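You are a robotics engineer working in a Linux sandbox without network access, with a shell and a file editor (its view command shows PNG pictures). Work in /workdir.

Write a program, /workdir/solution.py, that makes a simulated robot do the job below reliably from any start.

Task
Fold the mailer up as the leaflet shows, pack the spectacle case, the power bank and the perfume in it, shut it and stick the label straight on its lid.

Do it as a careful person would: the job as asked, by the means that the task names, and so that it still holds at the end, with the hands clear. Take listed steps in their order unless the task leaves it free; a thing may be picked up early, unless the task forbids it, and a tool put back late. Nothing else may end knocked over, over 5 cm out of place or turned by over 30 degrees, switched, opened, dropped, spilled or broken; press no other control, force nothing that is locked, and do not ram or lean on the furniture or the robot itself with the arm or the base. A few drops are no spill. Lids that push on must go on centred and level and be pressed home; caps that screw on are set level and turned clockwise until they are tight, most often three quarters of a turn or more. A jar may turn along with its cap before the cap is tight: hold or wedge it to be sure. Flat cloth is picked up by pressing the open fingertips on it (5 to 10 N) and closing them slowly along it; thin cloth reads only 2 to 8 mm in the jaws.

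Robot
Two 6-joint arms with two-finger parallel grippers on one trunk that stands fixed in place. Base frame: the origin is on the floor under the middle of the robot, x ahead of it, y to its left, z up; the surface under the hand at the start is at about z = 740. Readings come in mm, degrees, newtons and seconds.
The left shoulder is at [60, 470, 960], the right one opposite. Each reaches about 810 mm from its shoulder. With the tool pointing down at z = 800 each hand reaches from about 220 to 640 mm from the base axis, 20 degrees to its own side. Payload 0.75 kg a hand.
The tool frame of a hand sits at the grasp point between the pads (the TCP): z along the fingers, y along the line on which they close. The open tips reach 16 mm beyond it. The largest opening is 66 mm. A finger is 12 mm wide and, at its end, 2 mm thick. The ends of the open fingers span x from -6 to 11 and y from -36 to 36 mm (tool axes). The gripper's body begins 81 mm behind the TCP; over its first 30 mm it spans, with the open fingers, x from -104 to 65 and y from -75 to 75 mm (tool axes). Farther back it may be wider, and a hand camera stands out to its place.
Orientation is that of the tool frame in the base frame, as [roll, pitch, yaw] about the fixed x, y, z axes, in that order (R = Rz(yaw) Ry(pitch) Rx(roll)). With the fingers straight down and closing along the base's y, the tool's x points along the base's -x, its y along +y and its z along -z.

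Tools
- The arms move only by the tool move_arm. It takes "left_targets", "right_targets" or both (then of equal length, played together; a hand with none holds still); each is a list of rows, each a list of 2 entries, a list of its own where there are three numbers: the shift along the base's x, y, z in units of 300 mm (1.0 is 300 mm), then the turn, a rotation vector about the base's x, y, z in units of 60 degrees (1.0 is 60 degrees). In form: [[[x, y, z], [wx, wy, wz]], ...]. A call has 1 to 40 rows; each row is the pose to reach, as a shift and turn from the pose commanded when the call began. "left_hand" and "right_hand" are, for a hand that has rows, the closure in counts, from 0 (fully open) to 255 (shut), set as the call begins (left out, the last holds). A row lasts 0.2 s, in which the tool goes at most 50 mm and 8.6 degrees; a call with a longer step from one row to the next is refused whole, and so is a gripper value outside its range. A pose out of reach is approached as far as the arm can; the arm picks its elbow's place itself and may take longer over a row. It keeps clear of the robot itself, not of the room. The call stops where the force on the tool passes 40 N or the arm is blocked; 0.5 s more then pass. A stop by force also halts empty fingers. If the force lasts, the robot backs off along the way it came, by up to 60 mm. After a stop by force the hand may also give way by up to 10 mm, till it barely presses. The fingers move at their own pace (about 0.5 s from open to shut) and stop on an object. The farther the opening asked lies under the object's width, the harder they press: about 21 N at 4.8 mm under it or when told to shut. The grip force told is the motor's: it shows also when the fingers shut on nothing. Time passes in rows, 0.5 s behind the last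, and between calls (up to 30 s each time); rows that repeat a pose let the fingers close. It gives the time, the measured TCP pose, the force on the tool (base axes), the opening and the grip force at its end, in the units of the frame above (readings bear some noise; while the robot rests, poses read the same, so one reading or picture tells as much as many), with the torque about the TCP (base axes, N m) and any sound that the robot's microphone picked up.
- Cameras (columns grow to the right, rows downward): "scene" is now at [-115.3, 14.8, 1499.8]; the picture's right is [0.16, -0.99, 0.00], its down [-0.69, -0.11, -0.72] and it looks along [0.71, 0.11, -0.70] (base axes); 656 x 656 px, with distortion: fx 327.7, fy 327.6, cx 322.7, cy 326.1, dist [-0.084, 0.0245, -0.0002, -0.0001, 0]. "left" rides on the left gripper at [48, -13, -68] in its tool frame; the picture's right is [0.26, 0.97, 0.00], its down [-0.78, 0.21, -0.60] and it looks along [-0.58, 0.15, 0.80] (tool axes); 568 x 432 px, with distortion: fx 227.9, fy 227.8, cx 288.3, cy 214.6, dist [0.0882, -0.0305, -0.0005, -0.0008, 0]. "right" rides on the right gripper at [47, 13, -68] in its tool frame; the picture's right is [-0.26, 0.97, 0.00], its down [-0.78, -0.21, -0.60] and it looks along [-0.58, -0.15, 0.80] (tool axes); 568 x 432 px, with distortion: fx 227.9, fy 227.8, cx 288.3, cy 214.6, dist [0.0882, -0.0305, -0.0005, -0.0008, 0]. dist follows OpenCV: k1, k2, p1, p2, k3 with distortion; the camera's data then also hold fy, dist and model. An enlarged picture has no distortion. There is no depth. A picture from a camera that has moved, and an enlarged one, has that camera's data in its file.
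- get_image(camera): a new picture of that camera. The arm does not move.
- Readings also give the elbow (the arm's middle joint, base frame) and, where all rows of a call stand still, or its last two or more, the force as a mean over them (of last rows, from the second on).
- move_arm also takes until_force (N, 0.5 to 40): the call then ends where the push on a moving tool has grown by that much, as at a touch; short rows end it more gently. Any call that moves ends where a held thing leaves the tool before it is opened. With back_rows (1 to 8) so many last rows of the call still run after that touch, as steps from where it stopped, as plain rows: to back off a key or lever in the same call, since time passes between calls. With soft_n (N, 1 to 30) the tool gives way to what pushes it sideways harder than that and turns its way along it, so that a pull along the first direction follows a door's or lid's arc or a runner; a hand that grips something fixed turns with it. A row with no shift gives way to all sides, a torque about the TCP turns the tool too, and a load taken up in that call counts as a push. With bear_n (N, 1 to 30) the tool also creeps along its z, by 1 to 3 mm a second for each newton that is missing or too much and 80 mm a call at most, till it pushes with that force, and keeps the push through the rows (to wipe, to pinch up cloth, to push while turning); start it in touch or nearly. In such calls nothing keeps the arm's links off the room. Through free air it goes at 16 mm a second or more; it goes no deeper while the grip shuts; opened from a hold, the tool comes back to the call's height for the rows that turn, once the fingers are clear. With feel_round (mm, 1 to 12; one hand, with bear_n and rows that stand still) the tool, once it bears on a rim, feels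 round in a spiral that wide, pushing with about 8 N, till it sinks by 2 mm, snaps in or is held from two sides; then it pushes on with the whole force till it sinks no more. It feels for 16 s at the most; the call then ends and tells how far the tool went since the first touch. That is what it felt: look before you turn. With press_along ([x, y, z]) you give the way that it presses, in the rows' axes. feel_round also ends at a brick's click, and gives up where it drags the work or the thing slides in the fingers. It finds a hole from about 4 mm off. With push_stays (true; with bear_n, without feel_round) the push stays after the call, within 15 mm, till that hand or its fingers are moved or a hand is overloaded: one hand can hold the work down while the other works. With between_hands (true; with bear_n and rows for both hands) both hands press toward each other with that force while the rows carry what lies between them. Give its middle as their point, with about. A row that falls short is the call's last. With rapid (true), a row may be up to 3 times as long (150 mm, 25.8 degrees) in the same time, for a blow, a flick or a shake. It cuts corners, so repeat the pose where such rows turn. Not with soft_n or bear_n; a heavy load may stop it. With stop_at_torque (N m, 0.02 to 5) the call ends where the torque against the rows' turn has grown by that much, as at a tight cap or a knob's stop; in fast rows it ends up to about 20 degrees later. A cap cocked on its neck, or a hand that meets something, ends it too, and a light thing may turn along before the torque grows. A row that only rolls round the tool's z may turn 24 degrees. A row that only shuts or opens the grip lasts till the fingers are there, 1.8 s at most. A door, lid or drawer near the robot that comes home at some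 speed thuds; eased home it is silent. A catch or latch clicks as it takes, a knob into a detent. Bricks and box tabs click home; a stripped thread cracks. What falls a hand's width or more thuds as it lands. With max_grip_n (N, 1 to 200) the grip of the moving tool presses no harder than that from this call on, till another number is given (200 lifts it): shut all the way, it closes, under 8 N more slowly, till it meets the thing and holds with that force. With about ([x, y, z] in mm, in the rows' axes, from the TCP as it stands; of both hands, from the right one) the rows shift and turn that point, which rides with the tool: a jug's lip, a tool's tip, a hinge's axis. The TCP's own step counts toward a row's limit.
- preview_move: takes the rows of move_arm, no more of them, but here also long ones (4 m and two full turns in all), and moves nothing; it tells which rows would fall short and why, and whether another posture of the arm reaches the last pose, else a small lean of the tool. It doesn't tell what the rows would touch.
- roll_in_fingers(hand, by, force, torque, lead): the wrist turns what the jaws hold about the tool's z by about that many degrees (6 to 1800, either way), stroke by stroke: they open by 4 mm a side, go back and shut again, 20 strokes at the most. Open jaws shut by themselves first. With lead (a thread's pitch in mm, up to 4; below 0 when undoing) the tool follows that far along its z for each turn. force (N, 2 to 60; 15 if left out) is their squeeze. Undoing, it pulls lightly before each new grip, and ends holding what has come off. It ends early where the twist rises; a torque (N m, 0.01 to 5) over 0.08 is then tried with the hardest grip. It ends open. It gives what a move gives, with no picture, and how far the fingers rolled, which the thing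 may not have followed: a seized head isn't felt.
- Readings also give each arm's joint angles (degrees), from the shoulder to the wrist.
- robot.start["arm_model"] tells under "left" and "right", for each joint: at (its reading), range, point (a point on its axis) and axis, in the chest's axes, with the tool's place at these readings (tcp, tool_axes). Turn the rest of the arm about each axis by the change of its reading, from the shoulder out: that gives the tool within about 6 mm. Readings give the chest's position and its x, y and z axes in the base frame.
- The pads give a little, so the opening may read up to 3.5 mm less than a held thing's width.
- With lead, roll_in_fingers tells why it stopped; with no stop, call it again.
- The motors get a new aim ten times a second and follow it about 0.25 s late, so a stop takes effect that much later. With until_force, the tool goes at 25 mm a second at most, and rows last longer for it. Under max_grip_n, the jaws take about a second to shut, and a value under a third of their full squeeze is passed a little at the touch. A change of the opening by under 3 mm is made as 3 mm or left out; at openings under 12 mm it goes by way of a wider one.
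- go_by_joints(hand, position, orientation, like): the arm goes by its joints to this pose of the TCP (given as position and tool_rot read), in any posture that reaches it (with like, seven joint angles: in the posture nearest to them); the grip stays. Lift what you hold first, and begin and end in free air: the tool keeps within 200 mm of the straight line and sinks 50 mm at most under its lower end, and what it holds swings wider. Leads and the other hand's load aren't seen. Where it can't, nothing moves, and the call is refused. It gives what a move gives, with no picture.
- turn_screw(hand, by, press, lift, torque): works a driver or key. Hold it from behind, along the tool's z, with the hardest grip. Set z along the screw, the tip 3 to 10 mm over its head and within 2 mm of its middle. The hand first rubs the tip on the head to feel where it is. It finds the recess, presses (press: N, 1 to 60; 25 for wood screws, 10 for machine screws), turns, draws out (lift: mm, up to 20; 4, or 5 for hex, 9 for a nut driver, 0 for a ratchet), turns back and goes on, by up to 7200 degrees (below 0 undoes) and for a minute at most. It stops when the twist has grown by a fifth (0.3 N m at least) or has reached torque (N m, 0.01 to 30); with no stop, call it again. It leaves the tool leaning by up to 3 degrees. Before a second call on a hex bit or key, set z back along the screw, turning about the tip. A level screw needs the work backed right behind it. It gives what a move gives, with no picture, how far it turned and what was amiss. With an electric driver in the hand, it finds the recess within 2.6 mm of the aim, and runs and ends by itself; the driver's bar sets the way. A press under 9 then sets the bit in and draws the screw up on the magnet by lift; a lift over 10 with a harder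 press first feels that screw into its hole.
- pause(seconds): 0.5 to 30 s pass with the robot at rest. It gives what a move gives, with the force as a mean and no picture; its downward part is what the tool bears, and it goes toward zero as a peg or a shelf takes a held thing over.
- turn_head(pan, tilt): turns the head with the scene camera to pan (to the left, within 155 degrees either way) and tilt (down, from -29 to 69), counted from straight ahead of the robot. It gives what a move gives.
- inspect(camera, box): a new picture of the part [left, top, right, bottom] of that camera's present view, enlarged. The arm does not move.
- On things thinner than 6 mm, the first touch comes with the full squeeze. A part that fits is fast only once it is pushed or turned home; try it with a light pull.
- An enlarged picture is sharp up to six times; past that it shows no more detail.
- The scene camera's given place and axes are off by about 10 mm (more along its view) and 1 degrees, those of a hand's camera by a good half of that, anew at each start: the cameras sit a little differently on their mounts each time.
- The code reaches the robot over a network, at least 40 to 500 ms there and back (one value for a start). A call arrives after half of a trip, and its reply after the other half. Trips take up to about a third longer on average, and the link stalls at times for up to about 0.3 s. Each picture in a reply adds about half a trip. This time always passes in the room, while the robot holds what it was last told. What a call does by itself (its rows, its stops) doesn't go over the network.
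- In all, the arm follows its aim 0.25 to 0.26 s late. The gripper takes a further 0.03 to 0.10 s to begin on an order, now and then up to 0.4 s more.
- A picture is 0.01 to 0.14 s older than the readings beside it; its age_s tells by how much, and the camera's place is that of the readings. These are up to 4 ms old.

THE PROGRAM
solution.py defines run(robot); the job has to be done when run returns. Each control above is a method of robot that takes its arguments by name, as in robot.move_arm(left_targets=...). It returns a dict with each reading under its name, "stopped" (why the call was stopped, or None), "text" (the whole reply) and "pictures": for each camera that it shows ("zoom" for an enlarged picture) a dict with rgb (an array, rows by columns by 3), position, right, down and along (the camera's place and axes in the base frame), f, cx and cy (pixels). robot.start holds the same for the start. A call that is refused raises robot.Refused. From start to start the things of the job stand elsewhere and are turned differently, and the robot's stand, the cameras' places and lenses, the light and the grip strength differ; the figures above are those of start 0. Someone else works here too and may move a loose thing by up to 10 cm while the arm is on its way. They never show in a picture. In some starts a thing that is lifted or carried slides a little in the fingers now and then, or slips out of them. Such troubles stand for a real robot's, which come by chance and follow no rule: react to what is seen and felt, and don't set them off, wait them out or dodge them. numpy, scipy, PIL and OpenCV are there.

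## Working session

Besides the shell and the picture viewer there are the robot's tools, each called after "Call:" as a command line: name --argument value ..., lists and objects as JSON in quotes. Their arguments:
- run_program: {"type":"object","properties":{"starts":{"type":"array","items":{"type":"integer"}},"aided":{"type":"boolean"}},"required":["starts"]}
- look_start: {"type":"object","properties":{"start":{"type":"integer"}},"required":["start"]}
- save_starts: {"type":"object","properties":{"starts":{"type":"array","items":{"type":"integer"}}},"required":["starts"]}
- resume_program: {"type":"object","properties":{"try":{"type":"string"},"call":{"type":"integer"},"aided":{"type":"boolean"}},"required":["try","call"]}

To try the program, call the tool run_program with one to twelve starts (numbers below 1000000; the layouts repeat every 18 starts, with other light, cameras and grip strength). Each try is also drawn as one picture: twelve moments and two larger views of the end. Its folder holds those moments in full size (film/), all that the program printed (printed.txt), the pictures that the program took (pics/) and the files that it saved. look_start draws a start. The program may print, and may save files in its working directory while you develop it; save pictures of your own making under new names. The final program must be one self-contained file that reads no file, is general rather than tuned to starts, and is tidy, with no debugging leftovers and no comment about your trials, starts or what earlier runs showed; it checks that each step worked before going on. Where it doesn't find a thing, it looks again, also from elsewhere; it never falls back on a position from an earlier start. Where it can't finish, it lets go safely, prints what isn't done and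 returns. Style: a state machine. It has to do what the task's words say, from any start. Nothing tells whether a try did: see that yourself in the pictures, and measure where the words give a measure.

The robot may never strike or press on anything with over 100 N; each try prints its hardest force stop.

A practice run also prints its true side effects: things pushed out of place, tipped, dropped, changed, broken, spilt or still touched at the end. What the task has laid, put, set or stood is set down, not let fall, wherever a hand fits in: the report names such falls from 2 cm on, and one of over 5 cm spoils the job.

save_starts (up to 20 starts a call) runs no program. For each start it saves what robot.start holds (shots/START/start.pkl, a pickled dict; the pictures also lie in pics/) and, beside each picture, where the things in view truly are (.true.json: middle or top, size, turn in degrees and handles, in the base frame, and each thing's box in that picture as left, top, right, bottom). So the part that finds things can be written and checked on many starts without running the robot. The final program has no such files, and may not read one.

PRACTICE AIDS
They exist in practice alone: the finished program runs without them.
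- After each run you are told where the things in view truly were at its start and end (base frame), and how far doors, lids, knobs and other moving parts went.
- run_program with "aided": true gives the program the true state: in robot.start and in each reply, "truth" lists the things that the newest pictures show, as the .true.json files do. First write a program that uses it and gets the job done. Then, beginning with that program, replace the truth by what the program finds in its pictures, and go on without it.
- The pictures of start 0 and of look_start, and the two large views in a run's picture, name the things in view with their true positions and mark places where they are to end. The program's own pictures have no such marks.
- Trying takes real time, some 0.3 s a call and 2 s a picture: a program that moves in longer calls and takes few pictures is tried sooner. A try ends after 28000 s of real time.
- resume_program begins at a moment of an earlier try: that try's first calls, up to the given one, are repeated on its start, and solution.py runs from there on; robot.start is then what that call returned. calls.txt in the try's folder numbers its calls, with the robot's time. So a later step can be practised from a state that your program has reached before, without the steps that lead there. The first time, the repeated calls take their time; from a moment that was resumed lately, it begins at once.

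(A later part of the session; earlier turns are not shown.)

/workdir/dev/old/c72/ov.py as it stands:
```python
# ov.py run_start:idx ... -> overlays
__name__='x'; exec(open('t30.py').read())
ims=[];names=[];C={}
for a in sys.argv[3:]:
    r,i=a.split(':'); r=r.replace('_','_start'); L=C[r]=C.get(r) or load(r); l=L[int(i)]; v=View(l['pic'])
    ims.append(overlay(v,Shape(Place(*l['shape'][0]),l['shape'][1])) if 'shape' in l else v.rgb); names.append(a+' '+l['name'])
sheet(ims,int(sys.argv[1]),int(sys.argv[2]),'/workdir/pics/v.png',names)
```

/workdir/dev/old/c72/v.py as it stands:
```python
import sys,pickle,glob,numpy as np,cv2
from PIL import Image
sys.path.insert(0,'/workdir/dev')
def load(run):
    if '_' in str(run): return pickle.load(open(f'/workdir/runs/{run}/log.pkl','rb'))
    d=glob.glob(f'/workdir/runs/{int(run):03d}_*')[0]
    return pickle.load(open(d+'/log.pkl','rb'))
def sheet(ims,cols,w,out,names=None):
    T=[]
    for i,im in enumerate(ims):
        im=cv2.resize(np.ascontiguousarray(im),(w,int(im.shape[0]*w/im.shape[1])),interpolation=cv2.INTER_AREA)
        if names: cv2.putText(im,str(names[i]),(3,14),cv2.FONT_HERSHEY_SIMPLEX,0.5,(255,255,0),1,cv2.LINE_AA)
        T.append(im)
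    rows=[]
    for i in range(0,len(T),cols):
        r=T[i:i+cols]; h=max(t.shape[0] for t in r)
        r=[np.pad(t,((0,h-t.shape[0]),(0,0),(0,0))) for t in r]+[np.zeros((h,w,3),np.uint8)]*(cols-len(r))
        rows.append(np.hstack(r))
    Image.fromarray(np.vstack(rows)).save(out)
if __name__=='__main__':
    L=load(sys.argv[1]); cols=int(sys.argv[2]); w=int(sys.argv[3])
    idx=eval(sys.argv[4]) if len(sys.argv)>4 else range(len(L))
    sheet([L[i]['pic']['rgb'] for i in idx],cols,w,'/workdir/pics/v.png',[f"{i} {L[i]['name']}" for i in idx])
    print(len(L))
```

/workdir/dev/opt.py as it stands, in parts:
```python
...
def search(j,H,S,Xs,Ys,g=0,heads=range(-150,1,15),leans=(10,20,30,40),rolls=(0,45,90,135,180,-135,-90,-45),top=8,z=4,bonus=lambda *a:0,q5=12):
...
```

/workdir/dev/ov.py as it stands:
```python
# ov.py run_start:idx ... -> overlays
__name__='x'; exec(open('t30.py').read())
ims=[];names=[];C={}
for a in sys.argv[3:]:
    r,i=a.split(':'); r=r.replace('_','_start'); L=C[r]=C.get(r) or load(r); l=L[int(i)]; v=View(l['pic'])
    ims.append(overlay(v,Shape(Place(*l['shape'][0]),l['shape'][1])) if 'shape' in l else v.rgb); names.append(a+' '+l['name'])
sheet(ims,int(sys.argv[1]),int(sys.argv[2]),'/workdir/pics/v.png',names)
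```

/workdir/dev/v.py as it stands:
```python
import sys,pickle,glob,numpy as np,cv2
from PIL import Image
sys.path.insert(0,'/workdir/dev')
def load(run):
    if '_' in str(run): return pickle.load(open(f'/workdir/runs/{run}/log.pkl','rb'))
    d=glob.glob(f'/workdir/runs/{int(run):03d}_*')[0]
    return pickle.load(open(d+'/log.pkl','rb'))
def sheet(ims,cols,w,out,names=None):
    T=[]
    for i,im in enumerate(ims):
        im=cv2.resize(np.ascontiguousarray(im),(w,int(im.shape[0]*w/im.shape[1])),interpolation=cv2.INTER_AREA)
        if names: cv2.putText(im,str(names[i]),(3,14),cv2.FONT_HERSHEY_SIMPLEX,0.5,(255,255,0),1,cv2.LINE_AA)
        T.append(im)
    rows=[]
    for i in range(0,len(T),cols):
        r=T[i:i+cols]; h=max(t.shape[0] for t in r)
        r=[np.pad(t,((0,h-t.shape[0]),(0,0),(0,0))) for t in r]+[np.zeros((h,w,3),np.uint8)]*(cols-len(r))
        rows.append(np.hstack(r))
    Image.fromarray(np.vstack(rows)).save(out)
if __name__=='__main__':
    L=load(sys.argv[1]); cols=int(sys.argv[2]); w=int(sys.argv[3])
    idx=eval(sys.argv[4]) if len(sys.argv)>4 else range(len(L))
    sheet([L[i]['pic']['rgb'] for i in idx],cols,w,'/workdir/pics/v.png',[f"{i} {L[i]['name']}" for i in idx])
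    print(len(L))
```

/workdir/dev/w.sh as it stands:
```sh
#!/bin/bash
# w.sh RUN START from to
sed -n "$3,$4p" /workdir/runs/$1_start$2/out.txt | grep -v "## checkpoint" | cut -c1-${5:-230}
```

```bash
cd /workdir/dev && for f in ../runs/07[126]_start*/out.txt; do echo "${f:8:11}"; awk '/## [0-9]+ raise the front wall/{p=1;n=0} p&&n<12{print;n++}' $f | grep -E "level|under|swept|pressed|see|##.*raise" | head -9 | python3 -c "
import sys,re
o=[]
for l in sys.stdin:
    w=l.split()
    if w[0]=='##': o.append(re.search(r'fw=\S+',l)[0])
    elif w[0]=='level': o.append('lv'+w[1])
    elif w[0]=='under': o.append('u'+re.search(r'\[.*?\]',l)[0])
    elif w[0]=='swept': o.append('sw'+re.findall(r'\[.*?\]',l)[0]+re.search(r'fw=\S+',l)[0]+re.findall(r'\[.*?\]',l)[-1])
    elif w[0]=='pressed': last=re.search(r'\[.*?\]',l)[0]
    elif w[0]=='see': o.append(last+re.search(r'front=\S+',l)[0]); break
print('  ',*o)"; grep -B1 -E "## [0-9]+ raise the front wall" $f | head -0; grep -E "pried .*fw=" $f | tail -1 | grep -oE "\[[-0-9. ]+\] t" ; done 2>&1 | paste - - - | sed -E 's/ +/ /g'; cat shape.py
```

```text
071_start0/	 fw=10 lv1.9 u[-119.9 18.6 5.8] sw[-24.4 18.8 34.3]fw=135[420. 13. -4.]	[414. 13. -2.] t
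071_start16	 fw=16 lv2.3 u[-115.7 20. 7.1] sw[-24.5 19.4 36. ]fw=136[413. 13. -4.] [-13.6 19.7 18.9]front=93/93?	[411. 12. -2.] t
071_start3/	 fw=9 lv3.2 u[-120.5 19.9 7.6] sw[-24.9 20.1 35.1]fw=135[414. 7. -1.]	[409. 7. 1.] t
071_start5/	 fw=15 lv1.1 u[-116.3 21.6 4.2] sw[-25.5 21.2 34.4]fw=136[408. 4. 0.]	[406. 3. 1.] t
071_start7/	 fw=14 lv4.4 u[-117.3 21.6 7.9] sw[-26.4 20.8 34. ]fw=140[411. 7. 0.] [-18.6 20.2 20.3]front=91/91?	[409. 6. 1.] t
071_start8/	 fw=8 lv2.5 u[-119.7 20. 5.3] sw[-24.8 22.4 32.1]fw=132[420. 8. -6.] [-14.7 22. 16.6]front=115/92?	[411. 7. -2.] t
072_start0/	 fw=12 lv1.8 u[-118.1 18.8 5.2] sw[-24.2 19.7 36.4]fw=137[416. 46. -1.]	[414. 45. 0.] t
072_start16	 fw=8 lv2.1 u[-120.1 19. 6.5] sw[-23.1 21.4 36.6]fw=130[420. 11. -5.]	[413. 10. -2.] t
072_start3/	 fw=11 lv3.3 u[-120.6 20.3 6. ] sw[-28.5 20.4 33.8]fw=138[417. 10. -2.] [-19.4 20.6 19.1]front=92/92?	[415. 11. -2.] t
072_start5/	 fw=12 lv1.5 u[-117.7 21.7 5.9] sw[-24.6 22.2 33.9]fw=136[409. 21. -1.]	[406. 20. 1.] t
072_start7/	 fw=15 lv4.4 u[-116.7 19.5 10.8] sw[-23.4 20.1 36.4]fw=138[411. 8. -1.] [-14.4 19.1 20.9]front=92/92?	[408. 6. 1.] t
072_start8/	 	076_start1/
 	076_start10	 fw=9 lv2.1 u[-119.6 19.3 8.8] sw[-22.5 20.1 35.6]fw=134[398. 4. -1.]
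[393. 4. 1.] t	076_start2/	 fw=8 lv3.0 u[-121.9 17.8 7.2] sw[-25.4 19.3 35.1]fw=130[421. 19. -5.] [-15.9 19.6 17.3]front=90/90?
[411. 19. -2.] t	076_start4/	 fw=10 lv4.3 u[-121.6 19.8 9.1] sw[-26.6 20.9 35.2]fw=128[425. 22. -7.] [-19.7 21.1 24.3]front=55/82?
[413. 24. -3.] t	076_start6/	 
076_start9/	 fw=9 lv-0.0 u[-120.5 18.6 6.3] sw[-23.5 21.7 35.3]fw=134[408. 10. -1.]	[404. 8. 2.] t


# ---------------------------------------------------------------- measuring the mailer

Panel = namedtuple("Panel", "parent out distance outline")


def whole_panels():
    """The panels of both halves by name, each after its parent."""
    panels = {}
    for name, (parent, out, distance, outline) in PANELS.items():
        out, outline = vec(*out, 0), np.array([(x, y, 0) for x, y in outline], float)
        if outline[0, 1] == 0:
            panels[name] = Panel(parent, out, distance, np.vstack([outline[1:-1], outline[-2:0:-1] * MIRROR["right"]]))
            continue
        for side, mirror in MIRROR.items():
            panels[f"{side} {name}"] = Panel(parent if parent in panels else f"{side} {parent}", out * mirror, distance,
                                             (outline * mirror)[::SIDE[side]])
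    return panels


def inside(outline, points):
    """Which flat points lie inside a panel's outline."""
    sides, off = np.roll(outline, -1, 0) - outline, points[:, None] - outline
    return (sides[:, 1] * off[..., 0] >= sides[:, 0] * off[..., 1]).all(1)


def panel_rims():
    """Points round all panels as edges, with the number of each one's panel and of the panel beyond (-1 at a cut)."""
    rims = [(a + (b - a) * t, unit(b - a), np.cross(UP, unit(b - a)), number)
            for number, panel in enumerate(WHOLE.values()) for a, b in zip(panel.outline, np.roll(panel.outline, -1, 0))
            for t in np.linspace(0, 1, 2 * int(np.linalg.norm(b - a) / 5) + 3)[1::2]]
    points, along, outward, numbers = map(np.array, zip(*rims))
    beyond = np.array([inside(panel.outline, points + outward) for panel in WHOLE.values()])
    return as_edges(points, along, outward), numbers, np.where(beyond.any(0), beyond.argmax(0), -1)


CREASE_RANGE = {"front": (-3, 104), "back": (-3, 100), "lid": (-3, 94), "tuck": (-3, 100), "ear": (-70, 110),
                "wing": (-3, 110), "outer": (-3, 95), "top": (-3, 100)}
WHOLE = whole_panels()
RIMS, RIM_PANEL, RIM_BEYOND = panel_rims()


class Shape:
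    """The mailer at a place with its creases at certain angles."""

    def __init__(self, place, angles):
        self.place, self.angles, frames = place, angles, {}
        for name, panel in WHOLE.items():
            R, t = frames.get(panel.parent, (place.R, place.origin))
            crease = panel.out * panel.distance + UP * CARD / 2
            turn = rot(vec(panel.out[1], -panel.out[0], 0) * angles.get(name, 0.0))
            frames[name] = R @ turn, t + R @ (crease - turn @ crease)
        self.R, self.t = map(np.array, zip(*frames.values()))

    def changed(self, names, by):
        """This shape with its place changed by the first three values and the named creases by the others."""
        return Shape(self.place.changed(by[:3]), {**self.angles, **{n: self.angles.get(n, 0.0) + b for n, b in zip(names, by[3:])}})

    def rims(self, chosen, heights):
        """The chosen edges of the panels, each at its height in the card's thickness."""
        panels = RIM_PANEL[chosen]
        return np.einsum("nij,knj->kni", self.R[panels], RIMS[:, chosen] + np.multiply.outer(heights, UP)) + self.t[panels]

    def points(self):
        return self.rims(RIM_PANEL >= 0, 0.0)[0]

    def faces(self, eye):
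        """For each panel, the height of the face that shows from a point."""
        return CARD * (((eye - self.t) * self.R[:, :, 2]).sum(1) > 0)

    def cover(self, view, scale=1):
        """The mask of the pixels that the mailer covers, in a picture that is smaller by a scale."""
        mask = np.zeros(view.light[::scale, ::scale].shape, np.uint8)
        corners = [(panel.outline + UP * z) @ R.T + t for panel, z, R, t in zip(WHOLE.values(), self.faces(view.pose[0]), self.R, self.t)]
        pixels = np.round(view.project(np.vstack(corners)) * 16 / scale).astype(np.int32)
        for outline in np.split(pixels, np.cumsum([len(points) for points in corners[:-1]])):
            cv2.fillConvexPoly(mask, outline, 1, shift=4)
        return mask

    def open_cuts(self, eye):
        """The numbers of the edge points at which a cut or a sharp fold shows from a point."""
        normals = self.R[:, :, 2]
        chosen = np.flatnonzero((RIM_BEYOND < 0) | ((normals[RIM_PANEL] * normals[RIM_BEYOND]).sum(1) < 0.5))
        points, _, outside = self.rims(chosen, CARD / 2)
        facing = 2 * ((outside - points) * (eye - points)).sum(1) > 0.3 * np.linalg.norm(eye - points, axis=1)
        chosen, points = chosen[facing], points[facing]
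        shown = points[:, 2] > TABLE + CARD
        for panel, R, t in zip(WHOLE.values(), self.R, self.t):
            start, end = (points - t) @ R - UP * CARD / 2, (eye - t) @ R - UP * CARD / 2
            share = start[:, 2] / (start[:, 2] - end[2])
            shown &= ~((share > 0.004) & (share < 1) & inside(panel.outline, start + share[:, None] * (end - start)))
        return chosen[shown]


class Evidence:
    """What a picture shows of card: where it is, where it is not, and where its cut edges run."""

    def __init__(self, view, covers=()):
        share = balanced(view)
        self.view, self.brown = view, np.minimum((share[..., 0] - share[..., 2]) / (share[..., 0] + share[..., 2] + 0.12), 0.2)
        card, light = (self.brown > 0.11) & (share[..., 0] > 0.12), share.mean(-1)
        dark = (~card & (light < 0.42)).astype(np.uint8)
        hidden = cv2.morphologyEx(cv2.morphologyEx(dark, cv2.MORPH_CLOSE, np.ones((7, 7))), cv2.MORPH_OPEN, np.ones((13, 13)))
        hidden = hidden | cv2.dilate(hidden, np.ones((9, 9))) & dark
        self.known = (hidden == 0) & (card | (light > 0.2)) & open_view(view) & ~filled(view, *covers)
        self.votes = (np.where(card, 1, -2) * self.known).astype(np.float32)
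        slope = np.hypot(*np.gradient(np.log(share[..., 0] + 0.1)))
        within = cv2.erode(cv2.morphologyEx(card.astype(np.uint8), cv2.MORPH_CLOSE, np.ones((5, 5))), np.ones((9, 9))) > 0
        within &= ~filled(view, *covers)
        self.rough = np.where(within, np.minimum(cv2.GaussianBlur(slope, (0, 0), 1.6) / 0.09, 1.3) - 0.35, 0).astype(np.float32)

    def area_score(self, shape):
        """How well a shape's silhouette agrees with the picture, in pixels."""
        return 4 * (shape.cover(self.view, 2) * self.votes[::2, ::2]).sum()

    def full_score(self, shape):
        cuts = self.view.project(shape.rims(shape.open_cuts(self.view.pose[0]), CARD / 2)[0])
        return self.area_score(shape) + 30 * np.nansum(read(self.rough, cuts))

    def shift(self, shape, *steps):
        """Moves a shape, in ever smaller steps, to where its silhouette agrees best."""
        for step, way in product(steps, np.diag([1, 1, 0.4])):
            shape = max((shape.changed((), way * step * n) for n in (0, -1, 1, -2, 2, -3, 3)), key=self.area_score)
        return shape

    def scan(self, shape, names, step):
        """Sets each named crease to the angle that agrees best."""
        for name in names:
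            angles = np.arange(*CREASE_RANGE[name.split()[-1]], step)
            shape = max([shape] + [Shape(shape.place, {**shape.angles, name: angle}) for angle in angles], key=self.full_score)
        return shape

    def fit(self, shape, names, reaches):
        """Lays the shape's outline and cut edges on the picture's."""
        view, everything = self.view, np.arange(len(RIM_PANEL))
        faces = shape.faces(view.pose[0])[RIM_PANEL]
        pixels = view.project(shape.rims(everything, faces))
        beyond = pixels[0] + 4 * across(pixels)
        outer = everything[(read(shape.cover(view), beyond) == 0) & (read(self.known, beyond) == 1)]
        cuts = np.setdiff1d(shape.open_cuts(view.pose[0]), outer)
        cuts = cuts[np.nan_to_num(read(self.rough, pixels[0, cuts])) != 0]
        chosen, heights, count = np.r_[outer, cuts], np.r_[faces[outer], np.full(len(cuts), CARD / 2)], len(outer)

        def seek(_, u, n, reach):
            found, height = steps_across(self.brown, u, n, reach, self.known)
            steps = np.arange(-reach, reach + 0.1, 0.5)
            ridge = np.nan_to_num(read(self.rough, u[count:, None] + n[count:, None] * steps[:, None]))
            found[count:] = u[count:] + n[count:] * steps[np.argmax(ridge - 0.02 * np.abs(steps), 1), None]
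            return found, np.r_[height[:count] > 0.05, ridge.max(1) > 0.25]

        by = fit_outline(view, lambda v: view.project(shape.changed(names, v).rims(chosen, heights)),
                         vec(6, 6, 2, *[3] * len(names)), reaches, seek)[0]
        return shape.changed(names, np.clip(by, -8, 8))

    def measure(self, shape, names):
        """The shape that the picture shows, given that of a guess only the place and the named creases may be wrong."""
        shape = self.fit(self.shift(self.scan(self.shift(shape, 16, 8), names, 6), 6, 3), names, (8, 5))
        return self.fit(self.scan(shape, names, 2.5), names, (5, 4, 3))

    def edge_along(self, lines):
        """How plainly an edge in the card runs along one of these lines of points (up to about 1)."""
        return np.nanmean(read(self.rough, self.view.project(lines)), 1).max()

    def misfit(self, shape):
        """The pixels in and round a shape that speak against it, as a share of those that speak for it."""
        cover = shape.cover(self.view)
        wrong = self.votes * (2.0 * cover - cv2.dilate(cover, np.ones((31, 31)))) < 0
        return cv2.morphologyEx(wrong.astype(np.uint8), cv2.MORPH_OPEN, np.ones((5, 5))).sum() / max(1, (self.votes * cover > 0).sum())
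```

```bash
cd /workdir/dev && ./w.sh 076 10 14 80 200 | sed -E 's/(llw|rlw|lfe|rfe|rbe)=[-0-9]+\?? ?//g' | grep -v "seek\|stand\|label\|pressed\|led \|pry\|level"; grep -h -E "^## [0-9]+ (lift the front|raise the left flap|roll the left)" ../runs/07[126]_start*/out.txt | grep -oE "(lift the front|raise the left|roll the left).*bw=[0-9]+" | sed -E 's/ wall [0-9.]+| flap [0-9.]+//' | tr '\n' ';'
```

```text
## 3 lift the lid 83.4 
   see 23 [315.3   0.1  21.5] [13.3  3.1  0.6] 0.004 lid=-0/-0? tilt 0
   pried 24 l [209.5 113.5  44. ] F [ 9.9 -0.9 -2.1] g 65.9 lid=23 [301.  -7.  23.] t 0
   lid l [231.1 113.7  36.2] F [-3.   2.2  0.7] g 65.6
   see 25 [313.7  -4.9  23.4] [13.7  3.1  0.5] 0.003 lid=4/4 tilt 0
## 4 raise the back wall 136.7 lid=4
   under l [211.8 103.6   7. ] F [ 6.1 -3.1 -3.4] g 65.9
   swept 26 l [25.4 98.2 99.3] F [ 5.9  5.1 12.6] g 65.9 bw=97 lid=23 [300.  -8.  23.] t 0
   see 27 [313.5  -5.5  23.9] [13.5  3.5  0.4] 0.013 back=47/44? tilt 0
## 5 lift the front wall 166.3 bw=44? lid=8?
   see 28 [403.8   6.8   1.7] [11.8  3.8  0.2] 0.007 back=38/44? tilt 0
   pried 29 l [-111.6  -23.7   30.5] F [-14.3   6.7   2. ] g 65.9 bw=39 fw=30 lbe=-1? lid=7 [393.   4.   1.] t 0
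   see 30 [404.8   8.1   1.6] [11.8  4.1  0.5] 0.006 front=8/9 back=38/39 tilt 0
## 6 raise the front wall 210.5 bw=39 fw=9 lbe=-1? lid=7
   under l [-119.6   19.3    8.8] F [-3.3  3.2  0.9] g 65.9
   swept 31 l [-22.5  20.1  35.6] F [-4.7  1.2  6.5] g 65.9 bw=39 fw=134 lbe=-1 lid=7? [398.   4.  -1.] t 0
   see 32 [410.2   7.8  -0.3] [12.2  3.8  0.3] 0.008 back=39/39? front=92/92? tilt 0
## 7 fold the right front ear 241.7 bw=39? fw=92? lbe=-1 lid=7? 
   squeezed 33 r [-54.4  64.5  29.6] F [-2.6  1.8  2.2] g 15.4 bw=39 fw=90 lbe=-1? lid=7? [396.   4.  -1.] t 0
   see 34 [408.2   8.4  -0.4] [12.2  4.4  0.4] 0.008 back=39/39 right front ear=88/88 tilt 0
## 8 fold the right back ear 268.0 bw=39 fw=90 lbe=-1 lid=7? 
   under r [ 87.  151.1  11.1] F [-4.5  6.8  1.5] g 65.9
   over 35 r [72.4 58.6 28.2] F [-4.2  3.8  2. ] g 65.9 bw=34 fw=90 lbe=-1? lid=7 [398.   7.   1.] t 0
   see 36 [409.8  11.3   1. ] [11.8  4.3  0.3] 0.006 back=34/34 right back ear=80/82 tilt 0
## 9 fold the left front ear 284.5 bw=34 fw=90 lbe=-1? lid=7? 
   squeezed 37 l [-53.8  66.9  29.8] F [-3.1  4.3  1.5] g 15.0 bw=34? fw=90 lbe=-1 lid=7? [395.   6.   0.] t 0
   see 38 [406.8  11.1   0.6] [11.8  5.1  0.3] 0.005 back=34/34 left front ear=91/86 tilt 0
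## 10 fold the left back ear 317.1 bw=34 fw=90 lbe=-1? lid=7? 
   under l [ 85.3 148.9   8.1] F [-4.6  5.4  0.7] g 65.9
   over 39 l [74.3 60.1 25.5] F [-4.5  2.9  2.5] g 65.9 bw=32 fw=91 lbe=160 lid=7 [396.   5.  -1.] t 0
   see 40 [408.1   9.8  -0.3] [12.1  4.8  0.2] 0.007 back=33/32? left back ear=83/83 tilt 0
## 11 raise the left flap 333.4 bw=32? fw=91 lbe=83 lid=7? 
   see 41 [388.1  -4.5 -15.5] [13.1  5.5  0.2] 0.007 back=34/33 tilt 0
   under l [ -9.6 214.4   8.7] F [-0.5 -0.2 -3.2] g 65.9
   down l [ -8.7 213.9   9.9] F [ 0.3  1.3 -3.2] g 65.9
   see 43 [428.2  -7.  -16.8] [46.2  3.   0.1] 0.111 back=-5/32? left outer=54/45 left top=36/41 tilt 31
   see 44 [409.2  -4.8 -15.5] [27.2  5.2  1.5] 0.162 back=2/32? left outer=59/45 left top=32/41 tilt 31
TROUBLE raise the left flap: the mailer does not look as it should
   trouble 45 l [-10.9 136.2 169.3] F [ 0.3  0.2 -1.9] g 65.9 bw=32? fw=89 lbe=83 liw=2 low=45 lwt=41 lid=7? [382. -10. -17.] t 31
   see 46 [429.6  -7.  -17. ] [47.6  3.  -0.1] 0.164 back=-5/32? left outer=56/45 left top=32/41 tilt 31
   see 47 [405.6  -3.4 -15.9] [23.6  6.6  1. ] 0.251 back=5/32? left outer=64/45 left top=30/41 tilt 31
TROUBLE raise the left flap: the mailer does not look as it should
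   trouble 48 l [-99.6 288.9 159.3] F [ 3.4 -0.1 -0.8] g 65.9 bw=32? fw=89? lbe=83? liw=2 low=45 lwt=41 lid=7? [382. -10. -17.] t 31
lift the front bw=43;raise the left bw=32;roll the left bw=32;roll the left bw=32;lift the front bw=21;raise the left bw=17;roll the left bw=17;lift the front bw=45;raise the left bw=34;roll the left bw=35;roll the left bw=44;lift the front bw=42;raise the left bw=30;roll the left bw=31;lift the front bw=43;raise the left bw=32;roll the left bw=32;lift the front bw=44;lift the front bw=34;raise the left bw=33;roll the left bw=35;lift the front bw=43;raise the left bw=32;roll the left bw=34;lift the front bw=45;raise the left bw=33;roll the left bw=35;lift the front bw=44;raise the left bw=34;roll the left bw=34;lift the front bw=44;raise the left bw=33;roll the left bw=34;roll the left bw=43;lift the front bw=44;raise the left bw=32;roll the left bw=34;lift the front bw=44;raise the left bw=32;lift the front bw=44;raise the left bw=33;roll the left bw=35;lift the front bw=45;lift the front bw=41;lift the front bw=44;raise the left bw=24;roll the left bw=30;roll the left bw=32;
```

```bash
cd /workdir/dev && ./w.sh 076 9 72 135 170 | sed -E 's/(llw|rlw|lfe|rfe|rbe|fw|lid)=[-0-9]+\?? ?//g' | grep -v "seek\|stand\|label\|pressed\|pry\|level\|  roll \|r112\|r97\|r80"; echo ...; awk '/## [0-9]+ fold the tuck/{p=1} p' ../runs/076_start9/out.txt | sed -E 's/(lfe|rfe|rbe|lbe|fw|[lr]iw|[lr]ow|[lr]wt)=[-0-9]+\?? ?//g' | cut -c1-170 | grep -v "checkpoint\|miss" | head -36
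```

```text
   see 43 [413.8  11.8  -1.2] [ 6.8  0.8 -0.5] 0.009 back=24/24? left back ear=82/83 tilt 0
## 11 raise the left flap 393.3 bw=24? lbe=83 
   see 44 [391.9 -28.7 -15.6] [ 6.9  2.3 -0.9] 0.004 back=26/27 tilt 0
   under l [-10.2 214.9   9.7] F [ 0.   0.  -2.6] g 65.9
   down l [ -9.2 215.   10.5] F [ 0.8  0.6 -3.1] g 65.9
   curled 45 l [-8.3 61.9 64. ] F [-3.7  3.2  3.6] g 65.9 bw=30 lbe=90 liw=12 low=90 lwt=85 row=1 [388. -31. -16.] t 0
   see 46 [393.1 -27.1 -15.8] [ 6.1  0.9 -0.3] 0.007 back=30/30? left outer=47/45 left top=39/41 tilt 0
## 12 roll the left wall 423.4 bw=30? lbe=83 liw=2 low=45 lwt=41 
   pinched r [48.9 94.8 35.6] F [ 2.4 -2.5  0. ] g 1.8
   drawn r [30.7 96.3 25. ] F [ 0.8 -2.4  7.9] g 1.8
   drawn r [23.5 96.3 12.9] F [ 1.6 -2.6 22. ] g 1.8
   r84 l [-12.8  59.8  83.2] F [-1.6  1.3  2.2] g 65.9
   r72 47 l [-14.3  78.2  72.2] F [ 1.5 -1.7  3.9] g 65.9 bw=61? lbe=86 liw=9 low=72 lwt=91 [385. -25. -16.] t 0
   squeezed 48 l [-7.7 96.1 22.8] F [ 5.  -4.1 -3.7] g 8.3 bw=83 lbe=90 liw=111 low=90 lwt=69 [385. -26. -16.] t 0
   lean9 l [-9.3 95.1 21.7] F [ 6.7 -6.  -0.7] g 11.5
   lean0 l [-9.5 96.6 21.4] F [-3.6  2.5  2.8] g 8.3
   lean-9 l [-9.4 97.5 20.9] F [-9.1  7.5 15.2] g 10.1
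   lean0 l [-9.2 96.7 20.5] F [ 7.1 -5.2  1.3] g 8.3
   lean12 l [-8.2 95.3 22.4] F [ 7.  -7.1 -2.4] g 13.7
   lean0 l [-8.5 97.5 22.1] F [-3.9  3.1  3.6] g 8.3
   lean-9 l [-9.6 98.4 21.5] F [-3.9  5.7 12.5] g 10.1
   lean0 l [-9.5 97.5 21.1] F [ 4.2 -4.5  3.7] g 7.9
   lean12 l [-9.2 95.7 23. ] F [ 5.9 -6.6 -2.6] g 13.3
   lean0 l [-9.2 97.9 22.5] F [-5.8  5.1  6.9] g 8.3
   lean-9 l [-9.  99.  21.7] F [-8.3  8.7 14.9] g 10.4
   lean0 l [-8.8 98.2 21.3] F [ 3.8 -2.5  4. ] g 8.3
TROUBLE roll the left wall: the left wall's tabs do not click
   trouble 49 l [-8.8 98.2 21.3] F [ 3.8 -2.5  4. ] g 8.3 bw=83 lbe=90 liw=111 low=90 lwt=70 [386. -24. -16.] t 0
   see 50 [389.7 -20.9 -15.8] [ 5.7  1.1 -0.8] 0.008 back=33/32? left outer=50/50 left top=98/43 tilt 0
## 13 roll the left wall 510.0 bw=32? lbe=83? liw=61 low=50 lwt=43 
   pinched r [47.5 94.5 37.3] F [-1.6  1.4  2. ] g 1.8
   drawn r [31.1 95.7 26.3] F [ 2.1 -4.1  7.1] g 1.8
   drawn r [22.9 96.3 13.1] F [-0.5  2.  23.2] g 1.8
   r84 l [-12.   63.5  81.4] F [-3.6  2.6  2.1] g 65.9
   r72 51 l [-16.   77.1  71.5] F [ 0.1 -2.4  6.1] g 65.9 bw=61? lbe=84 liw=68 low=58 lwt=48 [383. -19. -16.] t 0
   squeezed 52 l [-11.   96.   19.9] F [ 3.8 -4.  -4.4] g 8.3 bw=84 lbe=90 liw=111 low=90 lwt=69 [383. -20. -16.] t 1
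   lean9 l [-10.1  95.4  22.2] F [ 7.3 -5.5 -3.2] g 11.2
   lean0 l [-10.5  96.8  21.9] F [-5.9  3.4  5.3] g 8.3
   lean-9 l [-10.2  97.6  21.1] F [-7.8  7.6 15. ] g 10.4
   lean0 l [-10.1  97.   20.7] F [ 5.  -4.2  2.5] g 8.3
   lean12 l [-10.1  95.   22.9] F [ 7.2 -6.3 -0.4] g 13.7
   TEXT 358 heard: click, click
   lean0 l [-10.2  97.4  22.9] F [-5.8  4.3  6.5] g 8.3
## 14 raise the right flap 563.2 bw=85 lbe=90 liw=100 low=90 lwt=80 
   see 53 [388.7 123.   14.4] [ 7.7 -2.  -0.3] 0.022 back=85/86 /7 tilt 0
   under r [-10.  212.7   9.6] F [-0.7 -0.2 -1.5] g 65.9
...
## 22 fold the tuck 880.2 bw=89? llw=92 lid=5? rlw=93 
   rolled 83 l [ 14.2  66.6 171.8] F [-3.   2.   1.6] g 1.8 bw=89? llw=92 lid=10 rlw=93 tf=92 [374.  24.  -1.] t 0
   see 84 [382.2  23.3  -1.5] [ 8.2 -0.7 -1. ] 0.000 lid=9/7 tuck=44/47? tilt 0
## 23 shut the lid 909.9 bw=90 llw=92 lid=7 rlw=93 tf=47?
   above l [ 41.8 -23.8 207.2] F [-0.1  0.1  0.9] g 59.8
   steer(20, 51) 85 l [ 15.6 -22.9 180.2] F [ 5.8 -7.   1.4] g 59.8 bw=91 llw=92? lid=18 rlw=93 tf=54 [374.  24.  -1.] t 0
   steer(42, 59) 86 l [-26.3 -22.3 141.4] F [ 1.1 -1.1  3.2] g 56.9 bw=91? llw=92 lid=40 rlw=93 tf=60 [374.  24.  -1.] t 0
   steer(46, 80) 87 l [-30.9 -23.7 124.9] F [ 1.6 -4.3  1.7] g 51.1 bw=91? llw=92 lid=46 rlw=93 tf=78 [374.  24.  -1.] t 0
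   steer(46, 92) 88 l [-26.4 -23.7 123.2] F [-0.4 -4.5  2.4] g 47.5 bw=91? llw=92 lid=45 rlw=93 tf=92 [374.  24.  -1.] t 0
   steer(46, 104) 89 l [-22.5 -23.6 121.1] F [ 0.4 -5.4  1.9] g 42.8 bw=91? llw=92 lid=45 rlw=93 tf=106 [374.  24.  -1.] t 0
   steer(47, 113) 90 l [-22.8 -24.  118.9] F [-0.6 -4.8  2.5] g 38.9 bw=91? llw=92 lid=46 rlw=93 tf=113 [374.  24.  -1.] t 0
   steer(53, 113) 91 l [-22.2 -22.9 113. ] F [-0.3 -3.3  2. ] g 39.2 bw=91? llw=92 lid=47 rlw=93 tf=120 [374.  24.  -1.] t 0
   steer(59, 112) 92 l [-29.6 -22.2 100. ] F [-1.9  0.6  4.7] g 36.7 bw=91? llw=92 lid=56 rlw=93 tf=119 [374.  24.  -1.] t 0
   steer(64, 110) 93 l [-32.4 -22.7  92.4] F [-2.2  0.7  3.7] g 40.3 bw=91? llw=88 lid=60 rlw=93 tf=116 [374.  24.  -1.] t 0
   steer(68, 108) 94 l [-34.7 -22.7  86. ] F [-0.2 -1.9  2.6] g 40.3 bw=91? llw=88 lid=64 rlw=93 tf=115 [374.  24.  -1.] t 0
   steer(68, 108) 95 l [-35.3 -22.5  85. ] F [2.2 0.5 2.2] g 40.7 bw=91? llw=88 lid=64 rlw=93 tf=115 [374.  24.  -1.] t 0
   STOP 602 stopped in row 4 (left hand): the held thing left the tool; the commanded pose is now the measured one
   TEXT 602 stopped in row 4 (left hand): the held thing left the tool; the commanded pose is now the measured one
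   turned l [-39.5 -24.  102.9] F [-1.1  3.8  1.7] g 40.0
   down l [-20.8 -21.6 102.2] F [ 5.4 -3.9  0.6] g 65.9
   down l [-26.2 -21.8  89.9] F [ 1.8 -0.1  2.9] g 65.9
   down l [-29.2 -21.5  77.9] F [ 1.3 -0.4  2.8] g 65.9
   down l [-29.9 -21.3  71.3] F [-0.   0.8  6.9] g 65.9
   down l [-30.1 -21.3  68.9] F [ 1.7 -2.1 14.5] g 65.9
   see 96 [380.4  26.7  -0.3] [ 6.4 -1.3 -0.6] 0.000  tilt 0
   lid edge 0.0
## 24 peel the label 957.5 bw=91? llw=89 lid=55? rlw=93 tf=53?
   label None 0.9 [ 425.  -337.   815.3] -32
   plan -1 15 [0. 1. 0.] [-0. -0. -1.] [-16.2  33.7 145.8 106.9  74.2  92.4]
   fit 0.4 [ 1.9 -6.1 -1.1] 0.5
   round tip [ 388.  -361.7  819.3] F [-1.5  0.   0.7] g 22.7 lab [ 423. -341.  815.] -122.0 0
   bent tip [ 389.  -359.7  833.8] F [ 1.  -1.8 -3.5] g 22.7 lab [ 423. -341.  822.] -122.0 0
   pinched tip [ 386.4 -361.2  820.5] F [-2.4  0.8  4.2] g 0.0 lab [ 425. -341.  820.] -123.0 0
   peel tip [ 388.1 -361.2  829.8] F [ 0.8 -0.2 -3.8] g 0.0 lab [ 426. -342.  824.] -123.0 10
   peel tip [ 390.5 -360.2  837.3] F [ 1.7 -0.3 -3.8] g 0.0 lab [ 428. -342.  828.] -123.0 15
   peel tip [ 391.5 -357.1  845.3] F [ 1.3 -1.2 -4.3] g 0.0 lab [ 429. -340.  832.] -123.0 20
```

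```bash
cd /workdir/dev && python3 v.py 076_start9 3 520 "[92,95,96]"; cp ../pics/v.png ../pics/v1.png; awk '/## [0-9]+ shut the lid/{p=1} /## [0-9]+ peel/{p=0} p' ../runs/076_start2/out.txt | sed -E 's/(lfe|rfe|rbe|lbe|fw|[lr]iw|[lr]ow|[lr]wt|[lr]lw|bw)=[-0-9]+\?? ?//g' | cut -c1-170 | grep -v "checkpoint\|miss" | tail -16;  ./w.sh 076 9 14 45 170 | sed -E 's/(llw|rlw|lfe|rfe|rbe)=[-0-9]+\?? ?//g' | grep -E "##|swept|pried|see"
```

```text
128
   steer(46, 92) 84 l [-25.7 -25.1 122.3] F [ 0.3 -4.1  3. ] g 47.6 lid=48 tf=96 [386.  27.   0.] t 0
   steer(46, 104) 85 l [-21.7 -25.1 120.2] F [-0.7 -6.6  2.7] g 43.0 lid=49 tf=111 [386.  27.   0.] t 0
   steer(47, 113) 86 l [-21.  -25.1 117. ] F [-1. -6.  3.] g 38.1 lid=50 tf=120 [386.  27.   0.] t 0
   steer(53, 113) 87 l [-22.8 -23.8 110.6] F [-1.  -6.5  1.4] g 38.5 lid=50 tf=121 [386.  27.   0.] t 0
   steer(59, 112) 88 l [-27.7 -23.7  99.8] F [-2.2 -0.7  6. ] g 38.8 lid=58 tf=120 [386.  27.   0.] t 0
   steer(64, 110) 89 l [-31.3 -23.6  91.9] F [-2.4  0.3  4.5] g 39.2 lid=63 tf=118 [386.  27.   0.] t 0
   steer(68, 108) 90 l [-34.5 -23.8  85. ] F [-0.7 -1.4  2.7] g 38.8 lid=67 tf=117 [386.  27.   0.] t 0
   steer(68, 108) 91 l [-35.9 -23.4  84. ] F [0.9 0.4 2. ] g 39.2 lid=67 tf=116 [386.  27.   0.] t 0
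   turned l [-42.5 -22.   91.2] F [-2.1  5.   1.7] g 41.3
   down l [-23.1 -20.   89.4] F [ 4.1 -4.1  0.5] g 66.1
   down l [-26.6 -20.1  79. ] F [ 1.6 -0.6  4.1] g 66.1
   down l [-28.1 -20.1  68.3] F [ 2.8 -1.2  3.2] g 66.1
   down l [-28.1 -20.1  65.4] F [-2.6  5.2 16.9] g 66.1
   down l [-27.9 -20.1  65.4] F [-2.3  7.2 29. ] g 66.1
   see 92 [389.2  22.   -0.6] [ 3.2 -5.  -0.6] 0.000  tilt 0
   lid edge 0.0
## 3 lift the lid 76.3 
   see 22 [317.7   3.8  20.3] [ 7.7  0.8 -0.5] 0.003 lid=-0/-0? tilt 0
   pried 23 l [183.2  92.6  31.9] F [ 3.2 -4.5 -2. ] g 65.9 [310.  -1.  23.] t 0
   see 24 [315.7  -1.6  22.3] [ 7.7  0.4 -0.6] 0.004 lid=0/0 tilt 0
   pried 25 l [210.2 114.6  41.5] F [ 8.9 -0.3 -3.1] g 65.9 lid=23 [309.  -6.  25.] t 0
   see 26 [315.2  -6.1  24.6] [ 7.2  0.9 -0.7] 0.003 lid=4/4 tilt 0
   see 27 [314.   -0.3  20. ] [ 7.   0.7 -0.6] 0.004 lid=4/4? tilt 0
## 4 raise the back wall 173.3 lid=4?
   swept 28 l [ 24.8 102.3  97.6] F [6.6 0.1 5.1] g 65.9 bw=98 lid=17 [306.  -1.  21.] t 0
   see 29 [312.9  -2.2  20.4] [ 6.9  0.8 -0.5] 0.024 back=34/44? tilt 0
## 5 lift the front wall 216.9 bw=44? lid=8?
   see 30 [398.8   6.6   4.1] [ 6.8 -0.4 -0.6] 0.008 back=24/44? tilt 0
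   see 31 [408.9   6.    1.3] [ 6.9 -0.  -0.8] 0.010 back=24/44? tilt 0
   pried 32 l [-62.9  -4.4  34. ] F [-1.4  6.2  0.6] g 65.9 bw=24 fw=9 lbe=-1? lid=6 [404.   8.   2.] t 0
   see 33 [410.8   7.9   1.2] [ 6.8 -0.1 -0.6] 0.012 front=7/9 back=25/24 tilt 0
## 6 raise the front wall 267.3 bw=24 fw=9 lbe=-1? lid=6
```

View /workdir/pics/v1.png

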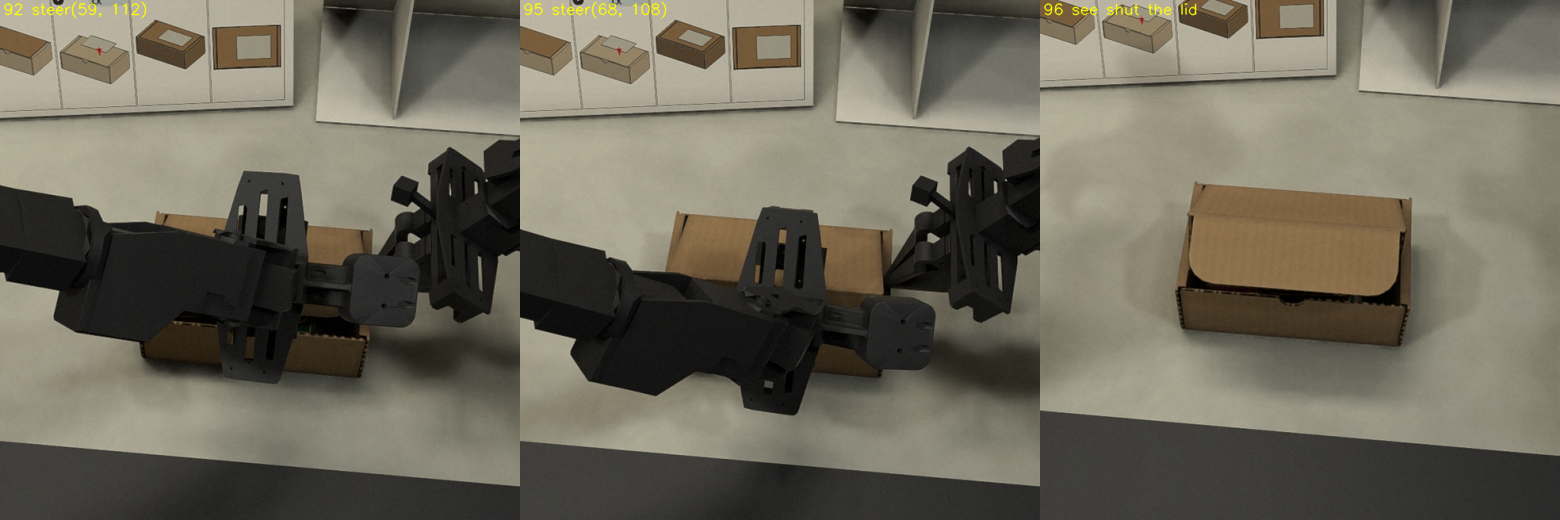

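```bash
cd /workdir/dev && python3 ov.py 4 400 076_9:29 076_9:30 076_9:31 076_9:32 076_9:33 076_10:27 076_10:28 076_10:29; ./w.sh 071 16 10 40 170 | sed -E 's/(llw|rlw|lfe|rfe|rbe)=[-0-9]+\?? ?//g' | grep -E "##|swept|pried|see"
```

```text
   see 21 [317.7  -7.3  23.4] [3.7 0.7 0.1] 0.004 lid=0/0 tilt 0
   see 23 [317.8  -7.2  23.4] [ 3.8  0.8 -0. ] 0.004 lid=0/0? tilt 0
## 3 lift the lid 175.5 
   pried 24 l [191.1 110.5  68. ] F [ 8.3 -1.5 -0.8] g 66.0 lid=39 [313. -15.  26.] t 0
   see 25 [316.4 -14.7  26.3] [3.4 0.3 0.3] 0.003 lid=12/13 tilt 0
## 4 raise the back wall 226.3 lid=13
   swept 27 l [21.2 99.5 94.4] F [ 5.5 -0.3  5.2] g 66.0 bw=50 lid=95 [312. -15.  26.] t 0
   see 28 [315.4 -15.2  26.6] [3.4 0.8 0.3] 0.044 back=63/21? tilt 0
## 5 lift the front wall 265.1 bw=21? lid=49?
   see 29 [402.3   4.4   3.6] [3.3 1.4 0.4] 0.023 back=18/21? tilt 0
   see 30 [413.3  11.9  -1.8] [2.3 0.9 0.3] 0.022 back=19/21? tilt 0
   pried 31 l [-70.2  -3.2  35.4] F [-2.6  3.9  0.9] g 66.0 bw=16 fw=4 lbe=-1? lid=45 [411.  12.  -2.] t 0
   see 32 [413.3  12.5  -2.1] [ 2.3  0.5 -0. ] 0.023 front=3/4 back=19/16 tilt 0
   pried 33 l [-107.4  -25.6   35.4] F [-12.4   5.2   1.6] g 66.0 bw=16 fw=39 lbe=-1? lid=45 [411.  12.  -2.] t 0
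   see 34 [413.4  12.6  -2.2] [ 2.4  0.6 -0.1] 0.027 front=16/16 back=19/16 tilt 0
## 6 raise the front wall 353.0 bw=16 fw=16 lbe=-1? lid=45 
```

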